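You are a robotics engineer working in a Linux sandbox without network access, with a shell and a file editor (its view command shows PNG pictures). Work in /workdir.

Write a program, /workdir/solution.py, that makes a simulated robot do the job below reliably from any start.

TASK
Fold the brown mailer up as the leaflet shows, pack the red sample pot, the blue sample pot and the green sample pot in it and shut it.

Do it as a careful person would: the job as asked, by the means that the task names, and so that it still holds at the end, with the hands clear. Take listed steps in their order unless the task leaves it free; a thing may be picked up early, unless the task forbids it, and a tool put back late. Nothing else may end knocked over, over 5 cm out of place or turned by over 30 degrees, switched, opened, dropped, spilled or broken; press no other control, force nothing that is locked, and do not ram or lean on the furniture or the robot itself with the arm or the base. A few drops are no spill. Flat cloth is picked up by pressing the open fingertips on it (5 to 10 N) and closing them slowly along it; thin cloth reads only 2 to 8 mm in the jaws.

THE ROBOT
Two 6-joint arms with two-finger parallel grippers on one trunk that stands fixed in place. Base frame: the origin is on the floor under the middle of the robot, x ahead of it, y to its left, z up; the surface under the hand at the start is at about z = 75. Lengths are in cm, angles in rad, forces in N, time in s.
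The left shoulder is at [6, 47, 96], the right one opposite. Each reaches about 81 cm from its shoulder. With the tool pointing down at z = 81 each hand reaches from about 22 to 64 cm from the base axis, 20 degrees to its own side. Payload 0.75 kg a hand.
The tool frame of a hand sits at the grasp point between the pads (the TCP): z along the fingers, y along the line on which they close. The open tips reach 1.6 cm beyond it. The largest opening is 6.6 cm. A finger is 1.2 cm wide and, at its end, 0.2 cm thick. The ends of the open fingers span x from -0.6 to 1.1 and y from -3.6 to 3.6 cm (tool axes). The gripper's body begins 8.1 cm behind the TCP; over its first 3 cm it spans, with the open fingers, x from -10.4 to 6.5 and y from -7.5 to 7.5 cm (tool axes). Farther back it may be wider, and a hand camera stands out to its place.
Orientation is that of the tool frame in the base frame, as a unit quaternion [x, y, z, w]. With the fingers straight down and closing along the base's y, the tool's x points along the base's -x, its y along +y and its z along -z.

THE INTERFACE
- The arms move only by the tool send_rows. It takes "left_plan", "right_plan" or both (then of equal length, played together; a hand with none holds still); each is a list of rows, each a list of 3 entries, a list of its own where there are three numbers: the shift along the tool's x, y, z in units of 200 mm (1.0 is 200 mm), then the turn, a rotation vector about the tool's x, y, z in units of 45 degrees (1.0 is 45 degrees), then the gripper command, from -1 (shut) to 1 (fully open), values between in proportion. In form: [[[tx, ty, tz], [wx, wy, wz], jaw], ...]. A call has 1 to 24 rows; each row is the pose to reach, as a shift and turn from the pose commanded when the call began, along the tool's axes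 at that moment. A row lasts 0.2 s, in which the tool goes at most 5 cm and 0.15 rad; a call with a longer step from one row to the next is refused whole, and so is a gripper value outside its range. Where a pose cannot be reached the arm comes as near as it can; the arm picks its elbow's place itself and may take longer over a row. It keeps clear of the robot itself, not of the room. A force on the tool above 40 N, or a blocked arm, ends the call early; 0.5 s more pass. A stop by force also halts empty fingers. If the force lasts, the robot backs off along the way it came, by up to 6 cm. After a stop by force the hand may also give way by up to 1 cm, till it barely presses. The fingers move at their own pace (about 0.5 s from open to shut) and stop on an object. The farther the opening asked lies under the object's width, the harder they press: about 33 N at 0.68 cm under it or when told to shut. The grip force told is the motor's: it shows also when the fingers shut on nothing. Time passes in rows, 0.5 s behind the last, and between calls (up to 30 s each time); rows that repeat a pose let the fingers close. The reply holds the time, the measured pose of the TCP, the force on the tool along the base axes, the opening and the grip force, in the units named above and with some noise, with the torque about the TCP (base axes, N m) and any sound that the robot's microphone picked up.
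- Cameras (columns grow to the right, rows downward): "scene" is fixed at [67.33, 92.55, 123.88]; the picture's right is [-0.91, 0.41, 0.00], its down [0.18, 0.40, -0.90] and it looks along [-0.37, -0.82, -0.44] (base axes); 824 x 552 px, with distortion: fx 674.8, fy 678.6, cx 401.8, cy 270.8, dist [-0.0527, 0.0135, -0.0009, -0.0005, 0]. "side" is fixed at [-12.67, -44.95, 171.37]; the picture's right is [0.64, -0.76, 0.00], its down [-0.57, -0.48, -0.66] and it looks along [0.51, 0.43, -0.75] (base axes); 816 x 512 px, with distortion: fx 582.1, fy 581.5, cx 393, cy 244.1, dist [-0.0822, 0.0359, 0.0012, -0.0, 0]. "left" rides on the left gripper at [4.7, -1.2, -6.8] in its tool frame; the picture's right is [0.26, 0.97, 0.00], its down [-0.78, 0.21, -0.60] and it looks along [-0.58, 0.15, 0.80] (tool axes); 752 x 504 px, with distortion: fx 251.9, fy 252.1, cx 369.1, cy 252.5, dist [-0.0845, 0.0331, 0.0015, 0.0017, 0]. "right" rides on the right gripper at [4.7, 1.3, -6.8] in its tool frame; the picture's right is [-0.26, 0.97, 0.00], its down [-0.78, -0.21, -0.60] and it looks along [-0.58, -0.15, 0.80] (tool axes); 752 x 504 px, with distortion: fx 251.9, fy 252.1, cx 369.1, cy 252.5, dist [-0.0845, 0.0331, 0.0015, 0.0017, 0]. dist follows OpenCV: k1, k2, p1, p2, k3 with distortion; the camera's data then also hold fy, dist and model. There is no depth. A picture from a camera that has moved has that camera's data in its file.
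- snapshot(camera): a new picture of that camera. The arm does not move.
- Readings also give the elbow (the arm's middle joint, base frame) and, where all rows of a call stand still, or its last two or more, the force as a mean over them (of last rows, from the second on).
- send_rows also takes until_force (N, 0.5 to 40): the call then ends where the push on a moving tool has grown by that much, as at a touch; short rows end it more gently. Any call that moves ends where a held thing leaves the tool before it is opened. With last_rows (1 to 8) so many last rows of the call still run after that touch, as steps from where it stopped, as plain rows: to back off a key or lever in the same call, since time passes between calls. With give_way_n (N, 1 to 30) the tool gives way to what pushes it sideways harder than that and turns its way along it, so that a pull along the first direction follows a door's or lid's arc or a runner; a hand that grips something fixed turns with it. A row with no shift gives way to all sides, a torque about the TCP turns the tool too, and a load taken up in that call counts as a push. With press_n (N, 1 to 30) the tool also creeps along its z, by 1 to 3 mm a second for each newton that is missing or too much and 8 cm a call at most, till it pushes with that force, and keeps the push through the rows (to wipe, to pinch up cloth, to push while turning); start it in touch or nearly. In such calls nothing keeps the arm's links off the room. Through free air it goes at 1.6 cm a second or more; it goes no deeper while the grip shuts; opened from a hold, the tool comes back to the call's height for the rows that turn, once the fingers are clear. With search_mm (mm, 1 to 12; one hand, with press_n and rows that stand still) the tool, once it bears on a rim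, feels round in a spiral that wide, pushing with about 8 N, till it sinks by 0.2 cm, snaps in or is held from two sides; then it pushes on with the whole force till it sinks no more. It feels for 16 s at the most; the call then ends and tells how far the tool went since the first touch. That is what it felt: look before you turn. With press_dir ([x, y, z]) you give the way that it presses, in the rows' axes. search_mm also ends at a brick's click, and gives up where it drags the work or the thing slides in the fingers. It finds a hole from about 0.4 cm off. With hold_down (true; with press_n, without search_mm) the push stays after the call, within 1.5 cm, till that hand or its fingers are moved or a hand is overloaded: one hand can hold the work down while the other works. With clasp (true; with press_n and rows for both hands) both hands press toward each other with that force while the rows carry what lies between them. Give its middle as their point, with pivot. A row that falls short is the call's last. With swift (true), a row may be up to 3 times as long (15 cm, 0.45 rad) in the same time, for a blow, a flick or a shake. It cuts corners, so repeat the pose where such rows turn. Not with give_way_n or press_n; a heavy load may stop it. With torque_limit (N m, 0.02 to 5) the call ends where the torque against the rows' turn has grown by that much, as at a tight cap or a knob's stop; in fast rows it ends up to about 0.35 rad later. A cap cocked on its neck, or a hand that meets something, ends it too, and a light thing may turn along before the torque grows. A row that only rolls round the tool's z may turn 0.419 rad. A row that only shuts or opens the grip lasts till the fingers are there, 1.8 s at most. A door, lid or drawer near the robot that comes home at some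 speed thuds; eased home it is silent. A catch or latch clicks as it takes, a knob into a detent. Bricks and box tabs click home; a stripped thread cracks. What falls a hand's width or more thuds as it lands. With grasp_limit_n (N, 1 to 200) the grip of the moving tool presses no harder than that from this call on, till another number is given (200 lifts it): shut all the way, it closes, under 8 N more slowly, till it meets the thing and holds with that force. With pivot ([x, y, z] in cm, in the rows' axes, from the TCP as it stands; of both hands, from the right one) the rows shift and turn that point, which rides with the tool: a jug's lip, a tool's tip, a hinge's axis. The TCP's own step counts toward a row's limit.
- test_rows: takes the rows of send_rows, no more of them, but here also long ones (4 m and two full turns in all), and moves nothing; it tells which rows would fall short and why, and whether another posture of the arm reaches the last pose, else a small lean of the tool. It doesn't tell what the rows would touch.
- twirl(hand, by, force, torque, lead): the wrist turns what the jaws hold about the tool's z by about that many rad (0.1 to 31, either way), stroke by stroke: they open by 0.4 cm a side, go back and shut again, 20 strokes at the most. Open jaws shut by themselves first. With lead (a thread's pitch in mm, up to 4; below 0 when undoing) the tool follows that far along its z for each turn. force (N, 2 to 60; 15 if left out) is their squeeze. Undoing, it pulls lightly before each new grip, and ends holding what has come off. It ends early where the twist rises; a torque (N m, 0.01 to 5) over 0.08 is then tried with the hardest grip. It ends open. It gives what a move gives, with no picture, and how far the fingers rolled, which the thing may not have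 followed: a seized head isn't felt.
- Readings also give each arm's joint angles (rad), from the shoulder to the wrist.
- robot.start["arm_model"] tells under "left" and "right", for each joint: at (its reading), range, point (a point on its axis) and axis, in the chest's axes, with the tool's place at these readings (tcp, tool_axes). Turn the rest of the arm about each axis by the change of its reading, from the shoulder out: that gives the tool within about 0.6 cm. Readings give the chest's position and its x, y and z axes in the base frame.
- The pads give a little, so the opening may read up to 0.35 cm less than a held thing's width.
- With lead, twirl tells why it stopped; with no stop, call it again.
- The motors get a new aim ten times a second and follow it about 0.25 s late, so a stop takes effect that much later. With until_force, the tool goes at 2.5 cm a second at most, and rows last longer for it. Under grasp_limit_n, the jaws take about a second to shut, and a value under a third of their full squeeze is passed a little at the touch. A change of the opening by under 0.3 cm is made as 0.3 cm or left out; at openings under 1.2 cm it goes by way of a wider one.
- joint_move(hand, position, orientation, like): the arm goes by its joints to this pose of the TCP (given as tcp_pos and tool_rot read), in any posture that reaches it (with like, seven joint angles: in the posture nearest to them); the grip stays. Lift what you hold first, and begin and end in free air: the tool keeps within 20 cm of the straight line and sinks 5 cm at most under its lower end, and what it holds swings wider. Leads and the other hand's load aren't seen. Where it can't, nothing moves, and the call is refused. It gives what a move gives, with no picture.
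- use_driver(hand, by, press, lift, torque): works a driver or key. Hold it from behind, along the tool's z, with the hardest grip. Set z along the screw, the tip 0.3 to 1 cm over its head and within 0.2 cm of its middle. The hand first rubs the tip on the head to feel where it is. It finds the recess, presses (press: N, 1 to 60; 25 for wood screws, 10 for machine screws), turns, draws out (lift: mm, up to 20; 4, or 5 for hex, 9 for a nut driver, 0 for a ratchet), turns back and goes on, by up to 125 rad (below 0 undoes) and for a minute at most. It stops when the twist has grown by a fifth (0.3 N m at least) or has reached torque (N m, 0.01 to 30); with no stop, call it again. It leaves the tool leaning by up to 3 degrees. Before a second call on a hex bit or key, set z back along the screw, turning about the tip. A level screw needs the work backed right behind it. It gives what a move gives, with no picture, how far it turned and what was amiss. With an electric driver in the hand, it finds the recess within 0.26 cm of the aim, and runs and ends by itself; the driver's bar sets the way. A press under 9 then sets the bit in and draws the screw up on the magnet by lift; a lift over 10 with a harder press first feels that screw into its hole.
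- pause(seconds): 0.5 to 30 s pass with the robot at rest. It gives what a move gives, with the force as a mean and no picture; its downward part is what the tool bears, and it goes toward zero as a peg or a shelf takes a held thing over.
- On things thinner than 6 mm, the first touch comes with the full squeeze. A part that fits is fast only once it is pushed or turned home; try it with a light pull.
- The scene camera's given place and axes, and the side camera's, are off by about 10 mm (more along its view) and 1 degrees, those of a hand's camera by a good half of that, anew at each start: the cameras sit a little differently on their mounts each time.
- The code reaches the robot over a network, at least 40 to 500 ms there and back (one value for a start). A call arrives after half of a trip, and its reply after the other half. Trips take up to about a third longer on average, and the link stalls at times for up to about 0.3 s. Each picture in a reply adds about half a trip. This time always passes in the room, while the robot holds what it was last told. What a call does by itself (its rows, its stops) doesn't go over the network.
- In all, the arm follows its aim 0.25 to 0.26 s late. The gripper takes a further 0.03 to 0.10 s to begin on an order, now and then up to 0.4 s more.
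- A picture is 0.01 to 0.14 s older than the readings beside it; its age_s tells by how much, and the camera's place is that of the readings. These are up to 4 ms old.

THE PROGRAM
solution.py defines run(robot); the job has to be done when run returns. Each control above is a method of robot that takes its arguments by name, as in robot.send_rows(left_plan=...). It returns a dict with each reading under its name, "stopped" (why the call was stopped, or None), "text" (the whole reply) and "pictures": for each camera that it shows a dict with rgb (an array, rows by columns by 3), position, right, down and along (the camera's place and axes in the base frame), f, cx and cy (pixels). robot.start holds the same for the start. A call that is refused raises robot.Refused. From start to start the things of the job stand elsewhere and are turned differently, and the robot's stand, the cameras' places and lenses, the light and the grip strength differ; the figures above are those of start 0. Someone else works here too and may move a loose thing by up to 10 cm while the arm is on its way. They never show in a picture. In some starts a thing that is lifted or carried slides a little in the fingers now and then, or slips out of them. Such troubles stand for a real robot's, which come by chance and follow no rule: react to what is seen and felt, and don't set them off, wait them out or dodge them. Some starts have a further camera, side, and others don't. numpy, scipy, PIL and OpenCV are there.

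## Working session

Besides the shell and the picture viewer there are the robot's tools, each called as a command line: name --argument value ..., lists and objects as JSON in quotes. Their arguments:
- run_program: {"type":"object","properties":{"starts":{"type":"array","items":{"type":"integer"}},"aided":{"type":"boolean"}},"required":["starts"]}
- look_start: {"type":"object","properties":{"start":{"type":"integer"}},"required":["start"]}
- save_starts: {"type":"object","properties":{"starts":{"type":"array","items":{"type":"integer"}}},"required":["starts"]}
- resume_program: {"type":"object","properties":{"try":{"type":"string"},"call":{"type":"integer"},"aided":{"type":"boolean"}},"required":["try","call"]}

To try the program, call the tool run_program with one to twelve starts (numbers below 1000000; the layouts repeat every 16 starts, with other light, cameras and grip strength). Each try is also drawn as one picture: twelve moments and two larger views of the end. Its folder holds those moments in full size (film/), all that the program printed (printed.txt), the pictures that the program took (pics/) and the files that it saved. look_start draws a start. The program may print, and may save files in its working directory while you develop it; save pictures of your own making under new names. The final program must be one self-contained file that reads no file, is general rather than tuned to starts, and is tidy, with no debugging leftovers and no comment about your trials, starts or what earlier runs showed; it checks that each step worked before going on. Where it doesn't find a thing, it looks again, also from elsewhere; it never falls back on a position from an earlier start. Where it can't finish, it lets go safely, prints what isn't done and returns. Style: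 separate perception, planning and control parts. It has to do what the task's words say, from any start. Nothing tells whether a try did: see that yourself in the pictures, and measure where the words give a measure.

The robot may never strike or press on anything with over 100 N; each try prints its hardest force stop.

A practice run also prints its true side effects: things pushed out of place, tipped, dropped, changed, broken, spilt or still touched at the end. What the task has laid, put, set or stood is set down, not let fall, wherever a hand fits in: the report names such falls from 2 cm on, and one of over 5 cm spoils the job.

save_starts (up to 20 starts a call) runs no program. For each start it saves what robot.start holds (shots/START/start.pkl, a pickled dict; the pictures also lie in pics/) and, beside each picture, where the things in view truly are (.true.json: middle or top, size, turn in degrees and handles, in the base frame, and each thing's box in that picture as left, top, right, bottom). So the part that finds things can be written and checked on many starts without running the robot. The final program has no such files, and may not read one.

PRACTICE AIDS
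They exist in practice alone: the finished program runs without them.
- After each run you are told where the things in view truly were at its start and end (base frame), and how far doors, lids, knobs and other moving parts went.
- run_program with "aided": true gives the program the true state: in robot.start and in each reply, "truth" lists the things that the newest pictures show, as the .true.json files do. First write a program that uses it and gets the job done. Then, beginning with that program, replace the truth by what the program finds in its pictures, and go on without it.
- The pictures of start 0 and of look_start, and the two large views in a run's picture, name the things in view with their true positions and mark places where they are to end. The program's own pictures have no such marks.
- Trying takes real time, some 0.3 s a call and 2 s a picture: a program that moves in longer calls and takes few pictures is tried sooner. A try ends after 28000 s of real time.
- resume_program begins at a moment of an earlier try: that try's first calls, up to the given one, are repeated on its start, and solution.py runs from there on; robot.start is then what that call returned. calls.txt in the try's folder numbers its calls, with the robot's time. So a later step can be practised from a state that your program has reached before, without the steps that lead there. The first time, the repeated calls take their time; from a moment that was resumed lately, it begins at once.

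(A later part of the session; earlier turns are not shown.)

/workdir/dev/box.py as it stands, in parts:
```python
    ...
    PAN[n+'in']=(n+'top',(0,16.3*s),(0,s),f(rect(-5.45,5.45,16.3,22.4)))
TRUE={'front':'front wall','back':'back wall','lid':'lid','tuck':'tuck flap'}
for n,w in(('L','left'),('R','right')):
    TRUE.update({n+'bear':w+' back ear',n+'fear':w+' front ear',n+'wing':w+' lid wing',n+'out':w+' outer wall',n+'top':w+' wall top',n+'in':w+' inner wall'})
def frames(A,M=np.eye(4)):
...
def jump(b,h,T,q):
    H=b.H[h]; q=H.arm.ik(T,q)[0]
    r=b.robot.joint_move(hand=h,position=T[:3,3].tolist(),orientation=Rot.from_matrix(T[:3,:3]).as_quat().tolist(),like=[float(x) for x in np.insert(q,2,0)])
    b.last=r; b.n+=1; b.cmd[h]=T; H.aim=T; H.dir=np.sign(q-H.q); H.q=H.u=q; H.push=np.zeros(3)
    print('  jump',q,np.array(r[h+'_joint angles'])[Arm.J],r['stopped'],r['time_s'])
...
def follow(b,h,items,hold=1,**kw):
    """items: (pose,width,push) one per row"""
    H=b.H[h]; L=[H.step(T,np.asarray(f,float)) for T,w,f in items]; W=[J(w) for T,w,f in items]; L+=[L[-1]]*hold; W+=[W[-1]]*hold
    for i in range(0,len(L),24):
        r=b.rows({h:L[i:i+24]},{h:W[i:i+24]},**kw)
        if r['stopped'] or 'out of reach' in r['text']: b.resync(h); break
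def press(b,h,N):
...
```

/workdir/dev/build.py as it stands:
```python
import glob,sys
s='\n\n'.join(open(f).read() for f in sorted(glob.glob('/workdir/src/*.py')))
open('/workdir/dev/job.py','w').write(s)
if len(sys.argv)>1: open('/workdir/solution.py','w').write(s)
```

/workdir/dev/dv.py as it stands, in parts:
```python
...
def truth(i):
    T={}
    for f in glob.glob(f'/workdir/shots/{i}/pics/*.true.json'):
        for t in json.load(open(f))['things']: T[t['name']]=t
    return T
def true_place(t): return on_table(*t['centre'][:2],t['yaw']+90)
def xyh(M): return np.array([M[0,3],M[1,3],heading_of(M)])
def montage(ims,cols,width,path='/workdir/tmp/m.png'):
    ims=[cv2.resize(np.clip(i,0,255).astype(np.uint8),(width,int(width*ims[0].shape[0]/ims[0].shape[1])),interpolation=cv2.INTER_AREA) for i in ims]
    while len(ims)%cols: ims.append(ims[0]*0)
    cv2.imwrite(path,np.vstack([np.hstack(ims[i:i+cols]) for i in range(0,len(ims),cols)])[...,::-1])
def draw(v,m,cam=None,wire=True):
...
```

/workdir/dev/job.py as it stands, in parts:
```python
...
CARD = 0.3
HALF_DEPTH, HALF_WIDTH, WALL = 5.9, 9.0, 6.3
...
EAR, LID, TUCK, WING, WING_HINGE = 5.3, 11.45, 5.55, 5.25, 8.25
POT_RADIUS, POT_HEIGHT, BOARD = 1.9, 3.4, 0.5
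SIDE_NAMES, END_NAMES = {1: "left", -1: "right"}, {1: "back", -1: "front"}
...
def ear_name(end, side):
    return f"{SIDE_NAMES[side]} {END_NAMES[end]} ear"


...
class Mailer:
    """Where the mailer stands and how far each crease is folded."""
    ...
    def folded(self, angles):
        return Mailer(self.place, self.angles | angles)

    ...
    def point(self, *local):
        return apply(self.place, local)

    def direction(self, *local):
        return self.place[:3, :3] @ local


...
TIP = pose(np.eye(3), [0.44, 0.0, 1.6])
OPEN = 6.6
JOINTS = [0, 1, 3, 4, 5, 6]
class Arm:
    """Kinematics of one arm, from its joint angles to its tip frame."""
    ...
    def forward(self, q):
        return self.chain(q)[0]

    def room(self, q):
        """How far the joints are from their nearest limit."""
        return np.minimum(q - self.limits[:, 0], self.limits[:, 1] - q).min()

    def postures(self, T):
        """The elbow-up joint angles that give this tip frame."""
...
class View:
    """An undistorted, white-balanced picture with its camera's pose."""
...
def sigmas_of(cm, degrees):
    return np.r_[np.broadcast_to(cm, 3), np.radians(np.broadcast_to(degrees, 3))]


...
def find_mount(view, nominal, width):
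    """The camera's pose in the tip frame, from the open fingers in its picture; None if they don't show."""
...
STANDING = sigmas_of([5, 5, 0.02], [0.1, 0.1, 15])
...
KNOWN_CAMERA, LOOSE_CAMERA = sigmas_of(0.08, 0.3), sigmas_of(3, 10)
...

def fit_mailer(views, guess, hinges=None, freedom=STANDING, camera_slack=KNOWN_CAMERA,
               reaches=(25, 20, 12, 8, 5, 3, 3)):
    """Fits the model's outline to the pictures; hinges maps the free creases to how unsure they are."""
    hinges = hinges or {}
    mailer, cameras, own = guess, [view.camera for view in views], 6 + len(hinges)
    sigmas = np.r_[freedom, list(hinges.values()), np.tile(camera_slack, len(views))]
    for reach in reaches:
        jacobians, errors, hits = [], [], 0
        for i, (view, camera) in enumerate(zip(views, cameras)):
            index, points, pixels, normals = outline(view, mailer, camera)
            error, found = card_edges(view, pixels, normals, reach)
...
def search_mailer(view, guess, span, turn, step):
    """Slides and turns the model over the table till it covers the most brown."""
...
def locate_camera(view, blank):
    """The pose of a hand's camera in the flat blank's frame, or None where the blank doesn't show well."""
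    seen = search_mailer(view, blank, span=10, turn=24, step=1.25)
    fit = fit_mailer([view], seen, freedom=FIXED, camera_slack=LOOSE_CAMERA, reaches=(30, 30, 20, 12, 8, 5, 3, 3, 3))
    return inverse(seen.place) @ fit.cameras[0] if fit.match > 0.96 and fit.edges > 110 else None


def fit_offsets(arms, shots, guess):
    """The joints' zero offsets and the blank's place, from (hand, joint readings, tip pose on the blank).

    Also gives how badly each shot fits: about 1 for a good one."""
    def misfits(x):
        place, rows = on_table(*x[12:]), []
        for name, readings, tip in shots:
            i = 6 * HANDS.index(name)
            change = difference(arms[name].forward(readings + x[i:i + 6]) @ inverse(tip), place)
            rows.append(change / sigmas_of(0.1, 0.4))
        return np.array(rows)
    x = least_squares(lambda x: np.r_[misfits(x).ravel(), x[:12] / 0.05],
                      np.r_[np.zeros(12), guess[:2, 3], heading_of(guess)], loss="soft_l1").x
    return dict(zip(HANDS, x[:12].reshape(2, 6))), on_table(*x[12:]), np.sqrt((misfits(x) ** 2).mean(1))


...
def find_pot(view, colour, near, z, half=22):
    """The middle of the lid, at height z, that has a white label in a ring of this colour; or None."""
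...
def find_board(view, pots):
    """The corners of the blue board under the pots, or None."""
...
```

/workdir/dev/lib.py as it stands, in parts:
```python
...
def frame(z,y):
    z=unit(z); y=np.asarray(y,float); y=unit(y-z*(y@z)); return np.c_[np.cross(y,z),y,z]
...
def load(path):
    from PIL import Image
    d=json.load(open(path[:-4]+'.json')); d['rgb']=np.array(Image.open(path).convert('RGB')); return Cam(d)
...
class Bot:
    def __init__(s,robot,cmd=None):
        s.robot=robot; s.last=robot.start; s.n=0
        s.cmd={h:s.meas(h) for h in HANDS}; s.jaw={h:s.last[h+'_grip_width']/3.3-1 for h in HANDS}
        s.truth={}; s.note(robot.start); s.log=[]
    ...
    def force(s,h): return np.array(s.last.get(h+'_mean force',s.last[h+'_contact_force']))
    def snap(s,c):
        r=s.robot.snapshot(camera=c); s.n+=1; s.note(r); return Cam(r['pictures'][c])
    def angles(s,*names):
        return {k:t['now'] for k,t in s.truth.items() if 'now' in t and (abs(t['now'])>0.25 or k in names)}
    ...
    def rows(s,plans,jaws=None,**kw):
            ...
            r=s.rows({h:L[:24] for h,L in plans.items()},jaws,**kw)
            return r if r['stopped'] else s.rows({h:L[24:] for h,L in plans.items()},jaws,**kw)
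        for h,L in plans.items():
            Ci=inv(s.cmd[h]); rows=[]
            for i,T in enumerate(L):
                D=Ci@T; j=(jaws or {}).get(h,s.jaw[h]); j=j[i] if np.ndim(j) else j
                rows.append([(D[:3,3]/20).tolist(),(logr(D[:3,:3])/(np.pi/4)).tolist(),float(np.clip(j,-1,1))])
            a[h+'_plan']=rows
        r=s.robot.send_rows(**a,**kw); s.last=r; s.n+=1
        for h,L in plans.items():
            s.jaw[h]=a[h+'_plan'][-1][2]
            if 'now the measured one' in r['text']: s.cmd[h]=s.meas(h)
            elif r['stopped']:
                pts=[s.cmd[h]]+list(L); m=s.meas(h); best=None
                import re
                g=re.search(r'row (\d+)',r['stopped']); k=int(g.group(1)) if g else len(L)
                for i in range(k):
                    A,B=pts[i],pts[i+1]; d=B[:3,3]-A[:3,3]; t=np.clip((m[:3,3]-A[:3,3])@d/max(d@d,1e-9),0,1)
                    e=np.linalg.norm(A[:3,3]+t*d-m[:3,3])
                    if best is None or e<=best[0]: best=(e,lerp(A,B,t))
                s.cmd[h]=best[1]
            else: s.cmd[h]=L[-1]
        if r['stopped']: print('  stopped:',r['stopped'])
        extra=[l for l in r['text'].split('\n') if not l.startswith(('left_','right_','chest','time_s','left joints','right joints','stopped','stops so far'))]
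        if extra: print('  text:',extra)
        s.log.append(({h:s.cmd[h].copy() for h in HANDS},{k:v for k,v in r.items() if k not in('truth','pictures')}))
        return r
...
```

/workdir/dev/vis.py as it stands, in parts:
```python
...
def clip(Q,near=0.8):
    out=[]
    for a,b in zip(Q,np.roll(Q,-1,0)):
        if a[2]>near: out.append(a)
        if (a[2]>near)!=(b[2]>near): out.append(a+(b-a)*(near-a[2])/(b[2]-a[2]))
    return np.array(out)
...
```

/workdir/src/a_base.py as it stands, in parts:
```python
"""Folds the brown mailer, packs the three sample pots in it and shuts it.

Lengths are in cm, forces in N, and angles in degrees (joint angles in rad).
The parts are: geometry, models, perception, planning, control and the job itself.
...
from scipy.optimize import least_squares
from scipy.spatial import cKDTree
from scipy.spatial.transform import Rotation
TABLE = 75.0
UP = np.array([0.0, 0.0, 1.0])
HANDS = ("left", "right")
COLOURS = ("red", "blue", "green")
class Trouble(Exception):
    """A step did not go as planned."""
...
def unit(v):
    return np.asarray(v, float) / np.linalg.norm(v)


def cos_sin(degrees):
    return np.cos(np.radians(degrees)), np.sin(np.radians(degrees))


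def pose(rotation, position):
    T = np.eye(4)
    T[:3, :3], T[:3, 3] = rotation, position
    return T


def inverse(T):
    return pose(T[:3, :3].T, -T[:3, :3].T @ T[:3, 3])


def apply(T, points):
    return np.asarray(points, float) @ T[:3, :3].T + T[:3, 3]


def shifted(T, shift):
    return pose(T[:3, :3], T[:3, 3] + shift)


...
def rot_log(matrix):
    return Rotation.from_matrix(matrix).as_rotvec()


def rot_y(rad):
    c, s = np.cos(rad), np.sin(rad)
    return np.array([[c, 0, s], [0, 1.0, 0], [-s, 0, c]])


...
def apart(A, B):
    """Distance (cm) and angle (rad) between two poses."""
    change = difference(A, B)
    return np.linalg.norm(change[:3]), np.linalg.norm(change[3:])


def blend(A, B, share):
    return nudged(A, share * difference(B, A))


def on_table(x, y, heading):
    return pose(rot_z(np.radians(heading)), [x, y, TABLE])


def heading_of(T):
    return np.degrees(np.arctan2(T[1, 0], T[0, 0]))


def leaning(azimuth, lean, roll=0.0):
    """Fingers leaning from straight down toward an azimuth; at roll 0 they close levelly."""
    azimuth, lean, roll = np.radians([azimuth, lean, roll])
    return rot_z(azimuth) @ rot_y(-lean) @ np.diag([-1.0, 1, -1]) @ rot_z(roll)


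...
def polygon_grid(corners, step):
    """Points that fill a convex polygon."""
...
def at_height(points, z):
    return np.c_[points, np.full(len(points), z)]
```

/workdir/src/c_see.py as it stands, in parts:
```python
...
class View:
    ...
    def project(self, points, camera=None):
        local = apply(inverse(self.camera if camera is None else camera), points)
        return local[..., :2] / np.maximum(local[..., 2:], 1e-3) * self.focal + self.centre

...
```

```bash
cd /workdir && cat > src/d_plan.py <<'E'
# ======================================================================================
# Planning
# ======================================================================================

# One station of a hand's path: its tip frame, its opening and the force it should give there.
Way = namedtuple("Way", "pose width push", defaults=(OPEN, np.zeros(3)))


def placed(place, ways):
    """Ways given in the mailer's frame, in the base frame."""
    return [Way(place @ way.pose, way.width, place[:3, :3] @ way.push) for way in ways]


def between(a, b, share):
    return Way(blend(a.pose, b.pose, share), a.width + share * (b.width - a.width), a.push + share * (b.push - a.push))


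def subdivide(first, ways, step, turn):
    """The path from first through the ways, in steps no longer than these (cm, rad)."""
    steps = []
    for a, b in zip([first, *ways], ways):
        distance, angle = apart(a.pose, b.pose)
        count = int(max(1, np.ceil(distance / step), np.ceil(angle / turn)))
        steps += [between(a, b, (i + 1) / count) for i in range(count)]
    return steps


def shortest_route(nodes, weights, passable):
    """The cheapest chain of passable links from the first node to the second, or None."""
    nodes = np.array(nodes)
    costs = np.linalg.norm((nodes[:, None] - nodes[None]) * weights, axis=2)
    costs += 0.1 * costs[0, 1] + 1e-6
    checked = set()
    for _ in range(600):
        lengths, before = dijkstra(costs, indices=0, return_predecessors=True)
        if np.isinf(lengths[1]):
            break
        chain = [1]
        while chain[0]:
            chain.insert(0, before[chain[0]])
        for link in zip(chain, chain[1:]):
            if link not in checked and not passable(*nodes[list(link)]):
                costs[link] = costs[link[::-1]] = np.inf
                break
            checked.add(link)
        else:
            return list(nodes[chain[1:]])
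    return None


class Room:
    """What is known to stand on the table, and how the arms keep clear of it."""
    PLATFORM_FRONT, PLATFORM_TOP, FAR, NEAR_RADIUS = 18.0, 83.3, 67.0, 62.0

    def __init__(self, hands):
        self.hands = hands
        self.mailer, self.board, self.pots = None, None, {}

    def other(self, hand):
        return next(h for h in self.hands.values() if h is not hand)

    def fixed_gap(self, balls, fingers=True):
        """How far the spheres are from the table, the robot's platform, the pots and the unseen room."""
        x, y, z, r = balls.T
        solid = np.ones(len(r), bool) if fingers else r > 1
        gaps = [(z - r - TABLE)[solid], self.FAR - x - r,
                np.hypot(np.maximum(x - self.PLATFORM_FRONT, 0), np.maximum(z - self.PLATFORM_TOP, 0)) - r]
        for pot in self.pots.values():
            beside = np.maximum(np.hypot(x - pot[0], y - pot[1]) - POT_RADIUS, 0)
            gaps.append(np.hypot(beside, np.maximum(z - pot[2], 0)) - r)
        edge = -25 if self.board is None else self.board[:, 1].min() - 12
        gaps.append(np.linalg.norm(np.maximum([39 - x, y - edge, z - TABLE - 28], 0), axis=0) - r)
        return min(gap.min() for gap in gaps)

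    @staticmethod
    def ball_gap(balls, others):
        return (cdist(balls[:, :3], others[:, :3]) - balls[:, 3:] - others[:, 3]).min()

    def free_gap(self, hand, width):
        """A function that tells how far from everything the arm is in a posture."""
        others, card = self.other(hand).balls(), cKDTree(self.mailer.points())

        def gap(q):
            balls = hand.arm.balls(q, width)
            return min(self.fixed_gap(balls), self.ball_gap(balls, others) - 0.5,
                       (card.query(balls[:, :3])[0] - balls[:, 3]).min() - 0.4)
        return gap

    def route(self, hand, goal, width):
        """Postures that lead the arm to the goal through free air."""
        arm, gap = hand.arm, self.free_gap(hand, width)
        ends = [(arm.forward(q)[:3, 3], gap(q)) for q in (hand.q, goal)]

        def clear(q):
            tip = arm.forward(q)[:3, 3]
            return gap(q) > min(4.0, *(room - 0.3 + 0.2 * np.linalg.norm(tip - end) for end, room in ends))

        def passable(a, b):
            count = int(np.abs(b - a) @ [55, 50, 45, 14, 22, 12] / 3) + 2
            return all(clear(a + (b - a) * share) for share in (np.arange(1, count) * 0.618) % 1)

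        nodes, chance = [hand.q, goal], np.random.default_rng(0)
        if passable(hand.q, goal):
            return [goal]
        for q in (hand.q, goal):
            T = arm.forward(q)
            for rise, back in ((6, 0), (12, 0), (22, 0), (0, 7), (6, 7), (14, 10)):
                nodes += arm.postures(shifted(T, rise * UP - back * T[:3, 2]))
        for spread in (0.5, 1.0, 1.5):
            shares = chance.uniform(size=(60, 1))
            nodes += list(hand.q + (goal - hand.q) * shares + [0, -0.25, -0.15, 0, 0, 0]
                          + spread * chance.normal(size=(60, 6)) * [0.3, 0.35, 0.35, 0.5, 0.5, 0.5])
            nodes[2:] = [q for q in nodes[2:] if hand.within_limits(q) > 0.05 and clear(q)]
            route = shortest_route(nodes, np.array([2, 2, 2, 1, 1, 0.7]), passable)
            if route:
                return route
        raise Trouble(f"no free way for the {hand.name} arm")

    def trace(self, hand, ways, q, others):
        """The least margin (cm) of a path begun in posture q, and its reach into the unseen room."""
        margin, reach = np.inf, 0.0
        for way in [ways[0], *subdivide(ways[0], ways[1:], 5.0, 0.3)]:
            following = hand.posture(way.pose, q)
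            if following is None or np.abs(following - q).max() > 0.9:
                return -np.inf, 0.0
            q, balls = following, hand.arm.balls(following, way.width)
            margin = min(margin, 15 * hand.within_limits(q), 10 * abs(q[4]) - 0.5, self.fixed_gap(balls, fingers=False),
                         np.inf if others is None else self.ball_gap(balls, others))
            reach = max(reach, (np.hypot(balls[:, 0], balls[:, 1]) + balls[:, 3]).max() - self.NEAR_RADIUS)
        return margin, reach

    def best_posture(self, hand, ways, others=None):
        """The posture in which to begin a path, the path's margin and its reach."""
        options = [(q, *self.trace(hand, ways, q, others)) for q in hand.arm.postures(ways[0].pose)]
        return max(options, key=lambda o: min(o[1], 2.0) - 0.02 * np.abs(o[0] - hand.q).sum(),
                   default=(None, -np.inf, 0.0))

    def footprint_gap(self, mailer):
        """A function that tells how far the mailer's low parts are from the other things, at any place."""
        local = apply(inverse(mailer.place), mailer.points())[::2]
        things = [at_height(polygon_grid(self.board, 0.8), TABLE + BOARD)]
        things += [pot + [*np.multiply(cos_sin(a), POT_RADIUS), -z] for pot in self.pots.values()
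                   for a in range(0, 360, 30) for z in (0, 1.5)]
        tree = cKDTree(np.vstack(things))

        def gap(place):
            x, y, z = (points := apply(place, local)).T
            high = z > TABLE + 2
            return min(tree.query(points, distance_upper_bound=6)[0].min() - 0.4, self.FAR + 4 - x.max(),
                       np.min(x[high] - self.PLATFORM_FRONT, initial=np.inf), x.min() - 12)
        return gap

    def rate_place(self, place, holder, hold, worker, paths):
        """The least margin and the greatest reach of a piece of work with the mailer at this place."""
        q, margin, reach = self.best_posture(holder, placed(place, hold))
        if margin < 0:
            return margin, reach
        others = holder.arm.balls(holder.posture(place @ hold[-1].pose, q), hold[-1].width)
        for path in paths:
            _, path_margin, path_reach = self.best_posture(worker, placed(place, path), others)
            margin, reach = min(margin, path_margin), max(reach, path_reach)
            if margin < 0:
                break
        return margin, reach

    def choose_place(self, liked, shapes, holder, holds, worker, paths):
        """The place near the liked (x, y, heading), and the hold, that leave the work the best margins."""
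        gaps = [self.footprint_gap(shape) for shape in shapes]
        spots = [np.add(liked, (dx, dy, turn)) for dx in range(-8, 9, 2) for dy in np.arange(-4.5, 17, 1.5)
                 for turn in range(-28, 29, 7)]
        best = (-np.inf, None, None)
        for spot in sorted(spots, key=lambda s: np.linalg.norm((s - liked) * [1, 1, 0.3])):
            place, cost = on_table(*spot), 0.06 * np.linalg.norm((spot - liked) * [1, 1, 0.3])
            if 2.0 - cost < best[0]:
                break
            free = min(gap(place) for gap in gaps)
            for hold in holds if free > 0.8 else []:
                margin, reach = self.rate_place(place, holder, hold, worker, paths)
                score = min(margin, free + 0.5, 2.0) - cost - 0.02 * reach
                if margin > 0.3 and score > best[0]:
                    best = (score, place, hold)
        if best[1] is None:
            raise Trouble("no room to work on the mailer")
        return best[1:]

    def slide_route(self, goal):
        """Places through which the mailer slides to the goal without meeting the other things."""
        gap = self.footprint_gap(self.mailer)
        ends = np.array([[*place[:2, 3], heading_of(place)] for place in (self.mailer.place, goal)])
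        weights, rooms = np.array([1, 1, 0.35]), [gap(on_table(*end)) for end in ends]

        def clear(spot):
            away = np.linalg.norm((ends - spot) * weights, axis=1)
            return gap(on_table(*spot)) > min(2.0, *(rooms + 0.2 * away - 0.4))

        def passable(a, b):
            return all(map(clear, np.linspace(a, b, int(np.linalg.norm((b - a) * weights)) + 2)))

        chance = np.random.default_rng(0)
        nodes = ends[0] + (ends[1] - ends[0]) * chance.uniform(size=(150, 1)) + chance.normal(size=(150, 3)) * [4, 4, 12]
        route = shortest_route([*ends, *filter(clear, nodes)], weights, passable)
        if route is None:
            raise Trouble("no way to slide the mailer")
        return [on_table(*spot) for spot in route]

    def viewpoints(self, hand, target, azimuths, leans, distances, count):
        """Free postures from which the hand's camera has the target in view, clear of the fingers."""
        gap, chance, found = self.free_gap(hand, OPEN), np.random.default_rng(len(self.pots)), []
        for _ in range(40 * count):
            sight = leaning(chance.uniform(*azimuths), chance.uniform(*leans), chance.uniform(-180, 180))
            R = sight @ rot_y(np.radians(14))
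            T = pose(R, target - sight[:, 2] * chance.uniform(*distances) - R @ hand.mount[:3, 3])
            found += [q for q in hand.arm.postures(T) if hand.within_limits(q) > 0.08 and gap(q) > 3.5
                      and np.hypot(*hand.arm.balls(q, OPEN)[:, :2].T).max() < self.NEAR_RADIUS + 2]
            if len(found) >= count:
                break
        return found


def telling_postures(hand, options, target, count):
    """The postures whose pictures of the target tell most about the joints' offsets."""
    def information(q):
        _, points, axes = hand.arm.chain(q)
        J = np.c_[np.cross(axes, target - points), axes].T
        J = np.c_[J, np.eye(6)[:, [0, 1, 5]]] / sigmas_of(0.1, 0.4)[:, None]
        return J.T @ J
    known, chosen = np.diag(np.r_[np.full(6, 400.0), 1e-2, 1e-2, 1.0]), [hand.q]
    for _ in range(count):
        chosen.append(max(options, key=lambda q: np.linalg.slogdet(known + information(q))[1]
                          - 0.05 * np.abs(q - chosen[-1]).sum()))
        known = known + information(chosen[-1])
    return chosen[1:]


# ---- paths, in the mailer's frame

def strip_holds():
    """Ways for the right hand to pin the flat right strip down under its open fingertips."""
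    return [[Way(pose(leaning(90, lean), [0, -v, z])) for z in (5, CARD)] for v, lean in ((17.5, 15), (19.5, 22), (20.5, 32))]


def edge_lift(edge, inward, length, angle, press=0.0):
    """The outer finger's pad on a flat flap's edge, once friction has lifted the flap by this angle."""
    R = leaning(np.degrees(np.arctan2(inward[1], inward[0])), 10, -90)
    c, s = cos_sin(angle)
    outward, onward = UP * s - inward * c, UP * c + inward * s
    pad = edge + inward * length + outward * (length - press - np.interp(angle, [60, 90], [0, 0.5]))
    return Way(pose(R, pad + R[:, 1] * np.sign(R[2, 1]) * OPEN / 2), OPEN, min(angle / 20, 1) * (1.5 * onward - outward))


def ear_lift(end, angle, press=0.0):
    return edge_lift(np.array([8.3 * end, HALF_WIDTH + EAR, 0]), np.array([0, -1.0, 0]), EAR, angle, press)


def ear_grasp(end, wall, ear, out=0.0, width=0.0):
    """The fingers round the left ear of a wall, with the wall and the ear at these angles."""
    (c, s), (ce, se), (cs, ss) = cos_sin(wall), cos_sin(ear), cos_sin(30)
    up_wall, off_wall = np.array([end * c, 0, s]), np.array([-end * s, 0, c])
    along_ear = ce * np.array([0, 1.0, 0]) + se * off_wall
    z, x = -cs * along_ear - ss * up_wall, ss * along_ear - cs * up_wall
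    tip = np.array([HALF_DEPTH * end, HALF_WIDTH, CARD / 2]) + 2.3 * up_wall + (1.9 + out) * along_ear
    return Way(pose(np.c_[x, np.cross(z, x), z], tip), width)


def wall_swing(end, ear):
    """Swings a wall by its ear far over the base, so that it springs back to upright."""
    stations = ((0, ear), (15, 54), (30, 50), (45, 43), (60, 32), (75, 18), (90, 0), (105, -15), (120, -25),
                (135, -32), (150, -36), (165, -38))
    return [ear_grasp(end, *station) for station in stations]
E
cat > src/e_move.py <<'E'
# ======================================================================================
# Control
# ======================================================================================

class Link:
    """The robot, with its newest readings."""

    def __init__(self, robot):
        self.robot, self.reply = robot, robot.start

    def call(self, control, **arguments):
        try:
            self.reply = getattr(self.robot, control)(**arguments)
        except self.robot.Refused as refusal:
            raise Trouble(f"{control} was refused: {refusal}") from refusal
        return self.reply

    def wait(self, seconds):
        self.call("pause", seconds=seconds)

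    def view(self, camera):
        return View(self.robot.snapshot(camera=camera)["pictures"][camera])


class Hand:
    """Leads one soft arm along true tip poses, making up for its joints' offsets, sag, friction and give."""
    STIFFNESS = np.array([43, 265, 227, 10, 37, 10.4]) * 100
    PLAY = np.array([2.5, 16, 6.5, 2.5, 3, 2.5]) * 1e-3
    SAG = np.array([0, -0.021, -0.007, 0, 0, 0])

    def __init__(self, link, name):
        self.link, self.name, self.arm = link, name, Arm(link.reply, name)
        self.offsets, self.bias, self.drift = np.zeros(6), np.zeros(6), np.zeros(6)
        self.mount = inverse(self.tip()) @ View(link.reply["pictures"][name]).camera
        self.way = Way(self.tip(), self.width())
        self.restart()

    def read(self, key):
        return self.link.reply[f"{self.name}_{key}"]

    def readings(self):
        return np.array(self.read("joint angles"))[JOINTS]

    def joints(self):
        return self.readings() + self.offsets

    def tip(self):
        return self.arm.forward(self.joints())

    def width(self):
        return self.read("grip_width")

    def balls(self):
        return self.arm.balls(self.joints(), self.width())

    def view(self):
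        view = self.link.view(self.name)
        view.camera = self.tip() @ self.mount
        return view

    def within_limits(self, q):
        return self.arm.room(q - self.offsets)

    def posture(self, T, near):
        options = [q for q in self.arm.postures(T) if self.within_limits(q) > 0.02]
        return min(options, key=lambda q: np.abs(q - near).sum(), default=None)

    def restart(self):
        """Takes the measured pose as the commanded one, as the robot does after a stop."""
        self.q = self.loaded = self.joints()
        self.motors, self.way = self.readings(), Way(self.tip(), self.way.width)

    def calibrate(self, offsets):
        change, self.offsets = offsets - self.offsets, offsets
        self.q, self.loaded = self.q + change, self.loaded + change
        self.way = self.way._replace(pose=self.arm.forward(self.q))

    def aim(self, way):
        """Advances to a way; gives the motor angles that bring the tip there with its push."""
        q = self.posture(way.pose, self.q)
        if q is None or np.abs(q - self.q).max() > 0.7:
            raise Trouble(f"the {self.name} arm cannot follow its path")
        T, points, axes = self.arm.chain(q)
        loaded = q + np.cross(axes, T[:3, 3] - points) @ way.push / self.STIFFNESS
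        self.drift = np.clip(self.drift + (loaded - self.loaded) / 0.002, -1, 1)
        self.q, self.loaded, self.way = q, loaded, way
        return loaded - self.offsets + self.bias + self.PLAY * self.drift

    def tool(self, motors):
        return self.arm.forward(motors) @ inverse(TIP)

    def play(self, targets):
        """Sends (motor angles, opening) targets as rows."""
        rows, last = [], self.motors
        for motors, width in targets:
            distance, angle = apart(self.tool(last), self.tool(motors))
            count = int(max(distance / 4.5, angle / 0.135)) + 1
            rows += [(m, width) for m in np.linspace(last, motors, count + 1)[1:]]
            last = motors
        for i in range(0, len(rows), 24):
            origin, plan = inverse(self.tool(self.motors)), []
            for motors, width in rows[i:i + 24]:
                step = origin @ self.tool(motors)
                plan.append([(step[:3, 3] / 20).tolist(), (rot_log(step[:3, :3]) / (np.pi / 4)).tolist(),
                             float(np.clip(2 * width / OPEN - 1, -1, 1))])
            reply = self.link.call("send_rows", **{f"{self.name}_plan": plan})
            self.motors = motors
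            if reply["stopped"] or "now the measured one" in reply["text"] or "out of reach" in reply["text"]:
                self.way = self.way._replace(width=width)
                self.restart()
                raise Trouble(f"the {self.name} arm was stopped: {reply['stopped'] or 'out of reach'}")

    def follow(self, ways, step=1.5, turn=0.09, rest=1):
        state = (self.q, self.loaded, self.way, self.drift)
        try:
            targets = [(self.aim(way), way.width) for way in subdivide(self.way, ways, step, turn)]
        except Trouble:
            self.q, self.loaded, self.way, self.drift = state
            raise
        self.play(targets + targets[-1:] * rest)

    def change(self, rest=1, **changes):
        self.follow([self.way._replace(**changes)], rest=rest)

    def shift(self, shift, step=1.5, **changes):
        self.follow([self.way._replace(pose=shifted(self.way.pose, shift), **changes)], step)

    def jump(self, q):
        """Goes to a posture by the joints."""
        self.bias, self.drift = self.SAG.copy(), np.sign(q - self.q)
        motors = np.clip(q - self.offsets + self.bias + self.PLAY * self.drift, *(self.arm.limits + [0.02, -0.02]).T)
        T = self.tool(motors)
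        reply = self.link.call("joint_move", hand=self.name, position=T[:3, 3].tolist(),
                               orientation=Rotation.from_matrix(T[:3, :3]).as_quat().tolist(),
                               like=np.insert(motors, 2, 0.0).tolist())
        self.q, self.loaded, self.motors, self.way = q, q, motors, Way(self.arm.forward(q), self.way.width)
        if reply["stopped"] or np.abs(self.joints() - q).max() > 0.15:
            self.restart()
            raise Trouble(f"the {self.name} arm did not get to its posture")

    def error(self):
        return self.way.pose[:3, 3] - self.tip()[:3, 3]

    def trim(self):
        """Learns, in free air, how far the joints rest from their aims."""
        self.bias = self.bias + self.q - self.joints()

    def settle(self, tolerance=0.12):
        """Brings the tip onto its aim, in free air."""
        for _ in range(3):
            if np.linalg.norm(self.error()) < tolerance:
                break
            miss = self.q - self.joints()
            self.drift = np.where(np.abs(miss) > 0.002, 0.8 * np.sign(miss), self.drift)
            self.trim()
            self.change(rest=2)

    def felt(self):
        """The force that the tip gives, from how far the joints are held off their motors."""
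        T, points, axes = self.arm.chain(self.joints())
        torques = self.STIFFNESS * (self.motors - self.readings() - self.PLAY * self.drift - self.bias)
        trust = 1 / (0.7 * self.STIFFNESS * self.PLAY + 4)
        return np.linalg.lstsq(np.cross(axes, T[:3, 3] - points) * trust[:, None], torques * trust, rcond=None)[0]

    def touch_down(self, drop, force):
        """Sinks by about drop till the tips meet something, then presses with this force."""
        self.trim()
        self.shift(-UP * (drop + 0.3), step=0.3)
        for _ in range(4):
            if self.error()[2] < -0.25:
                return self.shift(-UP * self.error()[2], push=-UP * force)
            self.shift(-UP * 0.35)
        raise Trouble(f"the {self.name} hand found nothing to press on")

    def grip(self):
        """Shuts the fingers; gives the thickness between them."""
        self.change(width=0.0, rest=4)
        return self.width()
E
sed -i 's/^from scipy.spatial import cKDTree/from scipy.sparse.csgraph import dijkstra\nfrom scipy.spatial import cKDTree\nfrom scipy.spatial.distance import cdist/' src/a_base.py
cat > src/f_job.py <<'E'
# ======================================================================================
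# The job
# ======================================================================================

class Job:
    PARKING = {"left": (27, 46, 99), "right": (27, -20, 101)}

    def __init__(self, robot):
        self.link = Link(robot)
        self.hands = {name: Hand(self.link, name) for name in HANDS}
        self.left, self.right = self.hands.values()
        self.room = Room(self.hands)

    @property
    def mailer(self):
        return self.room.mailer

    # ---- getting about

    def travel(self, hand, q, width=OPEN):
        if abs(hand.way.width - width) > 0.05:
            hand.change(width=width, rest=2)
        for posture in self.room.route(hand, q, width):
            hand.jump(posture)

    def begin(self, hand, ways):
        """Brings the hand to the first way of a path, in a posture in which it can follow all of it."""
        q, margin, _ = self.room.best_posture(hand, ways, self.room.other(hand).balls())
        if margin < -0.3:
            raise Trouble(f"the {hand.name} arm has no room for its path")
        self.travel(hand, q, ways[0].width)
        hand.trim()

    def park(self, hand):
        self.travel(hand, hand.posture(pose(leaning(0, 0), self.PARKING[hand.name]), np.array([0, 0, 2, 0, 1, 0])))

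    def view_from(self, hand, target, azimuths, leans, distances, attempt=0):
        """A picture of the target from the nearest fit viewpoint, or from a later one on a new attempt."""
        options = self.room.viewpoints(hand, target, azimuths, leans, distances, 40)
        if not options:
            raise Trouble(f"the {hand.name} hand finds no viewpoint")
        options.sort(key=lambda q: np.abs(q - hand.q).sum())
        self.travel(hand, options[min(8 * attempt, len(options) - 1)])
        self.link.wait(0.5)
        return hand.view()

    # ---- finding things

    def find_blank(self):
        """Finds the flat blank roughly, in any camera."""
        for camera in ("scene", *HANDS, "scene"):
            view = self.link.view(camera)
            guess = search_mailer(view, Mailer(on_table(38, 15, 0)), span=28, turn=180, step=2.0)
            fit = fit_mailer([view], guess, camera_slack=sigmas_of(1, 2))
            if fit.match > 0.85 and fit.edges > 80:
                self.room.mailer = fit.mailer
                return
        raise Trouble("the mailer is not in sight")

    def calibrate(self):
        """Finds the cameras' mounts and the joints' offsets, with the flat blank as a target."""
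        self.find_blank()
        for hand in self.hands.values():
            mount = find_mount(hand.view(), hand.mount, hand.width())
            self.park(hand)
            mount = find_mount(hand.view(), hand.mount, hand.width()) if mount is None else mount
            if mount is None:
                raise Trouble(f"the {hand.name} camera does not show its fingers")
            hand.mount = mount
        for _ in range(3):
            shots = [shot for hand in (self.right, self.left) for shot in self.shoot_blank(hand)]
            offsets, place, misfits = fit_offsets({n: h.arm for n, h in self.hands.items()}, shots, self.mailer.place)
            if misfits.max() < 2.5:
                for name, hand in self.hands.items():
                    hand.calibrate(offsets[name])
                self.room.mailer = Mailer(place)
                return
            self.find_blank()
        raise Trouble("the arms could not be calibrated")

    def shoot_blank(self, hand):
        target, shots = self.mailer.point(4, 0, 0), []
        azimuths = (-150, 50) if hand is self.left else (0, 130)
        options = self.room.viewpoints(hand, target, azimuths, (0, 55), (26, 34), 120)
        for q in telling_postures(hand, options, target, 9):
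            self.travel(hand, q)
            self.link.wait(0.5)
            camera = locate_camera(hand.view(), self.mailer)
            if camera is not None:
                shots.append((hand.name, hand.readings(), camera @ inverse(hand.mount)))
            if len(shots) == 5:
                self.park(hand)
                return shots
        raise Trouble(f"the {hand.name} camera does not see the blank well")

    def find_pots(self):
        """Finds the pots and the board that they stand on."""
        target = np.array([37.0, -12.0, TABLE])
        for attempt in range(5):
            view = self.view_from(self.right, target, (-30, 110), (0, 15), (30, 38), attempt)
            pots = {colour: find_pot(view, colour, target, TABLE + BOARD + POT_HEIGHT, 28) for colour in COLOURS}
            self.room.pots.update({colour: pot for colour, pot in pots.items() if pot is not None})
            if self.room.pots:
                target = np.mean(list(self.room.pots.values()), 0) * [1, 1, 0] + UP * TABLE
                self.room.board = find_board(view, list(self.room.pots.values()))
            if len(self.room.pots) == len(COLOURS) and self.room.board is not None:
                return
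        raise Trouble("the pots are not all in sight")

    def look(self, hand, hinges=None, azimuths=(-150, -30), leans=(10, 40), freedom=STANDING):
        """Measures where the mailer stands and how far the given creases are folded."""
        turn = heading_of(self.mailer.place)
        for attempt in range(4):
            view = self.view_from(hand, self.mailer.point(1, 0, 2), np.add(azimuths, turn), leans, (27, 34), attempt)
            fit = fit_mailer([view], self.mailer, hinges, freedom)
            if fit.match < 0.97:
                fit = fit_mailer([view], search_mailer(view, self.mailer, span=14, turn=40, step=1.25), hinges, freedom)
            if fit.match > 0.95 and fit.edges > 60:
                self.room.mailer = fit.mailer
                return fit
        raise Trouble("the mailer does not look as it should")

    # ---- raising the front and back walls

    def drag(self, goal):
        """Slides the mailer to a place under the left hand's open fingertips."""
        hand = self.left
        for _ in range(4):
            distance, angle = apart(self.mailer.place, goal)
            if distance < 0.9 and angle < 0.05:
                return
            places = [self.mailer.place, *self.room.slide_route(goal)]
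            paths = [[Way(place @ pose(leaning(azimuth, 0), [0, 0, CARD])) for place in places]
                     for azimuth in range(0, 360, 45)]
            path = max(paths, key=lambda ways: min(self.room.best_posture(hand, ways)[1], 3))
            self.begin(hand, [Way(shifted(path[0].pose, 4 * UP)), *path])
            hand.shift(-3 * UP)
            hand.touch_down(1.0, 8)
            sunk = hand.way.pose[2, 3] - path[0].pose[2, 3]
            hand.follow([Way(shifted(way.pose, sunk * UP), OPEN, -8 * UP) for way in path[1:]], step=1.0, turn=0.05)
            for _ in range(2):
                hand.shift(hand.error() * [1, 1, 0] + (path[-1].pose[:3, 3] - hand.way.pose[:3, 3]) * [1, 1, 0] * 0)
                if np.linalg.norm((path[-1].pose[:3, 3] - hand.tip()[:3, 3])[:2]) < 0.5:
                    break
            self.let_up(hand)
            self.room.mailer = self.mailer.placed(goal)
            self.look(hand)
        raise Trouble("the mailer does not slide to its place")

    @staticmethod
    def let_up(hand, rise=5.0):
        """Takes pressing fingertips off without dragging the work."""
        hand.follow([Way(hand.tip(), hand.way.width, hand.way.push)])
        hand.change(push=np.zeros(3))
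        hand.shift(rise * UP)

    def pin(self, hold):
        ways = placed(self.mailer.place, hold)
        self.begin(self.right, ways)
        self.right.follow([Way(shifted(ways[-1].pose, UP))])
        self.right.touch_down(1.0, 20)

    def lift_ear(self, end):
        """Lifts a flat left ear by its edge and holds it till it stays half up."""
        hand, place = self.left, self.mailer.place
        start = place @ ear_lift(end, 0, press=-0.8).pose
        self.begin(hand, [Way(shifted(start, 4 * UP)), *placed(place, [ear_lift(end, a) for a in (0, 45, 95)])])
        hand.follow([Way(shifted(start, UP))])
        hand.touch_down(1.0, 0.5)
        place = shifted(place, UP * (hand.way.pose[2, 3] - start[2, 3]))
        hand.follow(placed(place, [ear_lift(end, 0, press=1.2)]), step=0.2)
        hand.follow(placed(place, [ear_lift(end, a, np.interp(a, [30, 60], [1.2, 0])) for a in range(5, 96, 5)]), step=0.4)
        self.link.wait(6)
        hand.follow([Way(place @ ear_lift(end, a).pose) for a in (75, 60, 50)])
        hand.shift(self.mailer.direction(0, 2, 0))
        hand.shift(6 * UP)
        self.room.mailer = self.mailer.folded({ear_name(end, 1): 50})

    def raise_wall(self, end):
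        """Folds the front or back wall up, by its left ear."""
        hand, wall, ear = self.left, END_NAMES[end], ear_name(end, 1)
        paths = [[ear_grasp(end, 0, 50, out=4.5, width=3), *wall_swing(end, 50)], [ear_lift(end, a) for a in (0, 45, 95)]]
        goal, hold = self.room.choose_place((39, 19, 0) if end > 0 else (43, 19, -10), [self.mailer],
                                            self.right, strip_holds(), hand, paths)
        self.drag(goal)
        self.pin(hold)
        self.lift_ear(end)
        self.look(hand, {ear: 30})
        angle = self.mailer.angles[ear]
        if angle < 35:
            raise Trouble(f"the {ear} did not come up")
        place, swing = self.mailer.place, wall_swing(end, angle)
        ways = placed(place, [ear_grasp(end, 0, angle, out=5, width=3), ear_grasp(end, 0, angle, width=3), *swing])
        self.begin(hand, ways)
        hand.follow(ways[1:2], step=0.8)
        hand.settle()
        if hand.grip() < 0.12:
            raise Trouble(f"the fingers missed the {ear}")
        hand.follow(ways[3:], step=1.0, turn=0.08)
        self.link.wait(25)
        hand.follow(placed(place, swing[-2:5:-1] + [ear_grasp(end, 90, 30)]), step=1.0)
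        self.link.wait(3)
        hand.follow(placed(place, [ear_grasp(end, 90, 15)]))
        hand.change(width=4, rest=3)
        hand.follow(placed(place, [ear_grasp(end, 90, 15, out=7, width=4)]))
        self.let_up(self.right)
        self.room.mailer = self.mailer.folded({wall: 88, ear: 0, ear_name(end, -1): -12})
        self.look(hand, {wall: 15, ear: 25, ear_name(end, -1): 20, "lid": 10})


def run(robot):
    pass
E
cat > dev/harness.py <<'E'
"""runs stages of the job with logging; saves a state after each for resuming"""
import sys,traceback
sys.path.insert(0,'/workdir/dev')
from dv import *
import job
TRUE={'front':'front wall','back':'back wall','lid':'lid','tuck':'tuck flap'}
for w in HANDS: TRUE.update({w+' back ear':w+' back ear',w+' front ear':w+' front ear',w+' wing':w+' lid wing',w+' outer':w+' outer wall',w+' top':w+' wall top',w+' inner':w+' inner wall'})
def short(k): return ''.join(x[0] for x in k.split()) if ' ' in k else k
def angs(A): return ' '.join(f'{short(k)}={v:.0f}' for k,v in A.items() if abs(v)>1.4)
class Spy:
    def __init__(s,robot): s.r=robot; s.start=robot.start; s.Refused=robot.Refused; s.n=0; s.truth={}; s.t=0
    def __getattr__(s,name):
        def f(**kw):
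            r=getattr(s.r,name)(**kw); s.n+=1; s.t=r.get('time_s',s.t)
            for t in r.get('truth') or []: s.truth[t['name'].replace('brown mailer ','')]=t
            if name!='snapshot':
                extra=[l for l in r['text'].split('\n') if l and not l.startswith(('left_','right_','chest','time_s','left joints','right joints','stopped','stops so far'))]
                if extra or r['stopped']: print(f'  [{s.n}] {name}',r['stopped'],[e[:150] for e in extra])
            return r
        return f
G=dict(pic=0,verbose=False)
def tru():
    s=G['spy']; t=s.truth.get('brown mailer')
    if not t: return ''
    return f"TRUE {t['centre'][:2]} {t['yaw']+90} tilt{t['tilt']} "+angs({k:s.truth[v]['now'] for k,v in TRUE.items() if v in s.truth and 'now' in s.truth[v]})
def save(v,m,cam=None,tag=''):
    G['pic']+=1; cv2.imwrite(f"o{G['pic']:03d}.jpg",cv2.putText(draw(v,m,cam),f"{G['pic']} {tag}",(5,20),0,0.7,(255,255,0),2)[...,::-1])
def say(hand,tag=''):
    j=G['job']; M=j.mailer.place; R=M[:3,:3].T
    print(f"  [{G['spy'].n}] {tag} {hand.name[0]} tip",apply(inverse(M),hand.tip()[:3,3]).round(1),'err',(R@hand.error()).round(1),'felt',(R@hand.felt()).round(0),'w',hand.width())
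def snap(*cams):
    j=G['job']
    for c in cams:
        v=j.hands[c].view() if c in HANDS else j.link.view(c); save(v,j.mailer,tag=c)
    print('  ',tru())
def wrap(owner,name,after):
    f=getattr(owner,name)
    def g(*a,**k):
        r=f(*a,**k); after(r,*a,**k); return r
    setattr(owner,name,g)
def after_fit(f,views,guess,*a,**k):
    if k.get('camera_slack') is LOOSE_CAMERA:
        if f.match<=0.96 or f.edges<=110: print(f'  poor shot {f.match:.2f} {f.edges}'); save(views[0],f.mailer,f.cameras[0],'shot')
        return
    for v,c in zip(views,f.cameras): save(v,f.mailer,c)
    pickle.dump((views,guess,a,k),open(f"fit{G['pic']:03d}.pkl",'wb')) if G.get('keep') else None
    print(f"  [{G['spy'].n}] fit#{G['pic']} m={f.match:.2f} e={f.edges}",xyh(f.mailer.place).round(1),angs(f.mailer.angles),'|',tru())
def instrument():
    wrap(job,'fit_mailer',after_fit)
    wrap(job,'fit_offsets',lambda r,*a: print('  offsets',*[np.degrees(o).round(1) for o in r[0].values()],xyh(r[1]),'misfit %.1f'%r[2].max(),'|',tru()))
    wrap(job.Room,'choose_place',lambda r,*a: print('  place',xyh(r[0])))
    wrap(job.Hand,'follow',lambda r,h,*a,**k: say(h,sys._getframe(2).f_code.co_name[:9]) if G['verbose'] else None)
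    wrap(job.Hand,'grip',lambda r,h: say(h,'grip'))
def go(robot,stages,state=None,verbose=False,keep=False):
    sys.stdout=open('log.txt','w',buffering=1); spy=G['spy']=Spy(robot); G['verbose']=verbose; G['keep']=keep; instrument()
    if state:
        j,spy.n,spy.truth=pickle.load(open(state,'rb')); j.link.robot=spy; j.link.reply=robot.start
    else: j=Job(spy)
    G['job']=j
    for i,st in enumerate(stages):
        t0=time.process_time()
        try: exec(st,dict(globals(),j=j,L=j.left,R=j.right)) if isinstance(st,str) else st(j)
        except Exception as e:
            tb=traceback.extract_tb(e.__traceback__); print('FAILED',st,repr(e),[f'{t.name}:{t.lineno}' for t in tb[2:]])
            try: snap('scene')
            except Exception: pass
            return
        j.link.wait(0.5); j.link.robot=None; rep=j.link.reply; pickle.dump((j,spy.n,spy.truth),open(f's{spy.n}.pkl','wb')); j.link.robot=spy
        print(f'== {st if isinstance(st,str) else st.__name__} done: call {spy.n} t={spy.t:.0f} cpu={time.process_time()-t0:.0f}')
E
python3 dev/build.py && cat > solution.py <<'E'
import sys; sys.path.insert(0,'/workdir/dev')
from harness import *
def run(robot):
    go(robot,['j.calibrate()','j.find_pots(); print(j.room.pots,[G["spy"].truth.get(c+" sample pot",{}).get("centre") for c in COLOURS],j.room.board.ravel())','G["verbose"]=True; j.raise_wall(1)'],keep=True)
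E
cat > tmp/p1.py <<'E'
import sys; sys.path.insert(0,'/workdir/dev')
from dv import *
class Fake:
    def __init__(s,i): s.start=start(i)
def mk(i):
    j=Job(Fake(i)); T=truth(i); j.room.mailer=Mailer(true_place(T['brown mailer']))
    P=[np.array([*T[c+' sample pot']['centre'][:2],78.9]) for c in COLOURS]; j.room.pots=dict(zip(COLOURS,P)); d=unit(P[2]-P[0])[:2]; n=d[::-1]*[1,-1]
    j.room.board=np.array([P[1][:2]+a*12.5*d+b*5*n for a,b in((1,1),(1,-1),(-1,-1),(-1,1))]); return j
if __name__=='__main__':
  for i in range(16):
    j=mk(i); s=f'{i}'
    for end in (1,-1):
        t0=time.time()
        paths = [[ear_grasp(end, 0, 50, out=4.5, width=3), *wall_swing(end, 50)], [ear_lift(end, a) for a in (0, 45, 95)]]
        try:
            goal,hold=j.room.choose_place((39, 19, 0) if end > 0 else (43, 19, -10), [j.mailer],j.right, strip_holds(), j.left, paths)
            s+=f' {xyh(goal)} v{hold[0].pose[1,3]} {np.round(j.room.rate_place(goal,j.right,hold,j.left,paths),1)} {time.time()-t0:.0f}s'; s+=f' n{len(j.room.slide_route(goal))}'
            j.room.mailer=Mailer(goal,{'back':88})
        except Trouble as e: s+=f' {e} {time.time()-t0:.0f}s'
    print(s)
E
timeout 550 python3 tmp/p1.py
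```

```text
0 [37. 28.  0.] v-19.5 [ 1.6 19. ] 3s n2 [ 43.  28. -10.] v-19.5 [ 1.6 14.6] 4s n2
1 [39. 19.  0.] v-17.5 [ 1.6 14.7] 7s n2 [ 43.  19. -10.] v-17.5 [1.6 8.4] 9s n1
2 [37. 28.  0.] v-19.5 [ 1.6 19. ] 3s n1 [47.  20.5  4. ] v-20.5 [1.6 8.7] 4s n4
3 [39. 19.  0.] v-17.5 [ 1.6 14.7] 7s n1 [ 43.  19. -10.] v-17.5 [1.6 8.4] 8s n1
4 [37. 19.  7.] v-17.5 [ 1.6 12. ] 6s n1 [ 43.   20.5 -10. ] v-17.5 [1.6 9.4] 10s n2
5 [39. 19.  0.] v-17.5 [ 1.6 14.7] 9s n1 [ 43.  19. -10.] v-17.5 [1.6 8.4] 11s n1
6 [37.  23.5  0. ] v-17.5 [ 1.6 16. ] 5s n1 [ 45.  22. -10.] v-17.5 [ 1.6 11.9] 8s n2
7 [39. 19.  0.] v-17.5 [ 1.6 14.7] 10s n2 [ 43.  19. -10.] v-17.5 [1.6 8.4] 11s n1
8 [37.  29.5  0. ] v-19.5 [ 1.6 20. ] 2s n2 [ 43.  28. -10.] v-19.5 [ 1.6 14.6] 4s n1
9 [39. 19.  0.] v-17.5 [ 1.6 14.7] 7s n2 [ 43.  19. -10.] v-17.5 [1.6 8.4] 9s n1
10 [37.  26.5  0. ] v-19.5 [ 1.6 18. ] 4s n1 [47.  17.5 -3. ] v-17.5 [1.6 8.8] 6s n3
11 [39. 19.  0.] v-17.5 [ 1.6 14.7] 9s n1 [ 43.  19. -10.] v-17.5 [1.6 8.4] 11s n1
12 [39. 19.  0.] v-17.5 [ 1.6 14.7] 10s n1 [ 43.  19. -10.] v-17.5 [1.6 8.4] 11s n1
13 [39. 19.  0.] v-17.5 [ 1.6 14.7] 10s n1 [ 43.  19. -10.] v-17.5 [1.6 8.4] 11s n1
14 [39. 19.  0.] v-17.5 [ 1.6 14.7] 8s n1 [ 43.  19. -10.] v-17.5 [1.6 8.4] 10s n1
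15 [39. 19.  0.] v-17.5 [ 1.6 14.7] 10s n1 [ 43.  19. -10.] v-17.5 [1.6 8.4] 11s n1
```

```bash
cd /workdir && cat > tmp/v2.py <<'E'
import sys; sys.path.insert(0,'/workdir/dev')
from dv import *
ims=[]
for i,c in ((4,'scene'),(4,'left'),(0,'left'),(8,'left')):
    st=start(i); v=View(st['pictures'][c]); im=np.ascontiguousarray(np.clip(v.rgb*150/v.white,0,255).astype(np.uint8))
    for r in (60,70,80):
        p=v.project(at_height(r*np.transpose(cos_sin(np.arange(-30,80,2))),75)); cv2.polylines(im,[p.astype(np.int32)],False,(255,255,0),1)
    for a in (0,15,30,45,60):
        p=v.project(at_height(np.outer([50,80],cos_sin(a)),75)); cv2.polylines(im,[p.astype(np.int32)],False,(255,0,0),1); cv2.putText(im,str(a),tuple(p[0].astype(int)),0,0.5,(255,0,0))
    ims.append(im)
montage(ims,2,750)
print({k:t.get('centre') or t.get('top') for k,t in truth(4).items() if 'mailer' not in k})
E
python3 tmp/v2.py
```

```text
{'red sample pot': [44.7, -11.2, 77.2], 'blue sample pot': [50.0, -5.8, 77.2], 'green sample pot': [55.2, -0.5, 77.2], 'sample board': [50.0, -5.8, 75.2], 'blue cold water paddle': [49.6, 49.3, 95.0]}
```

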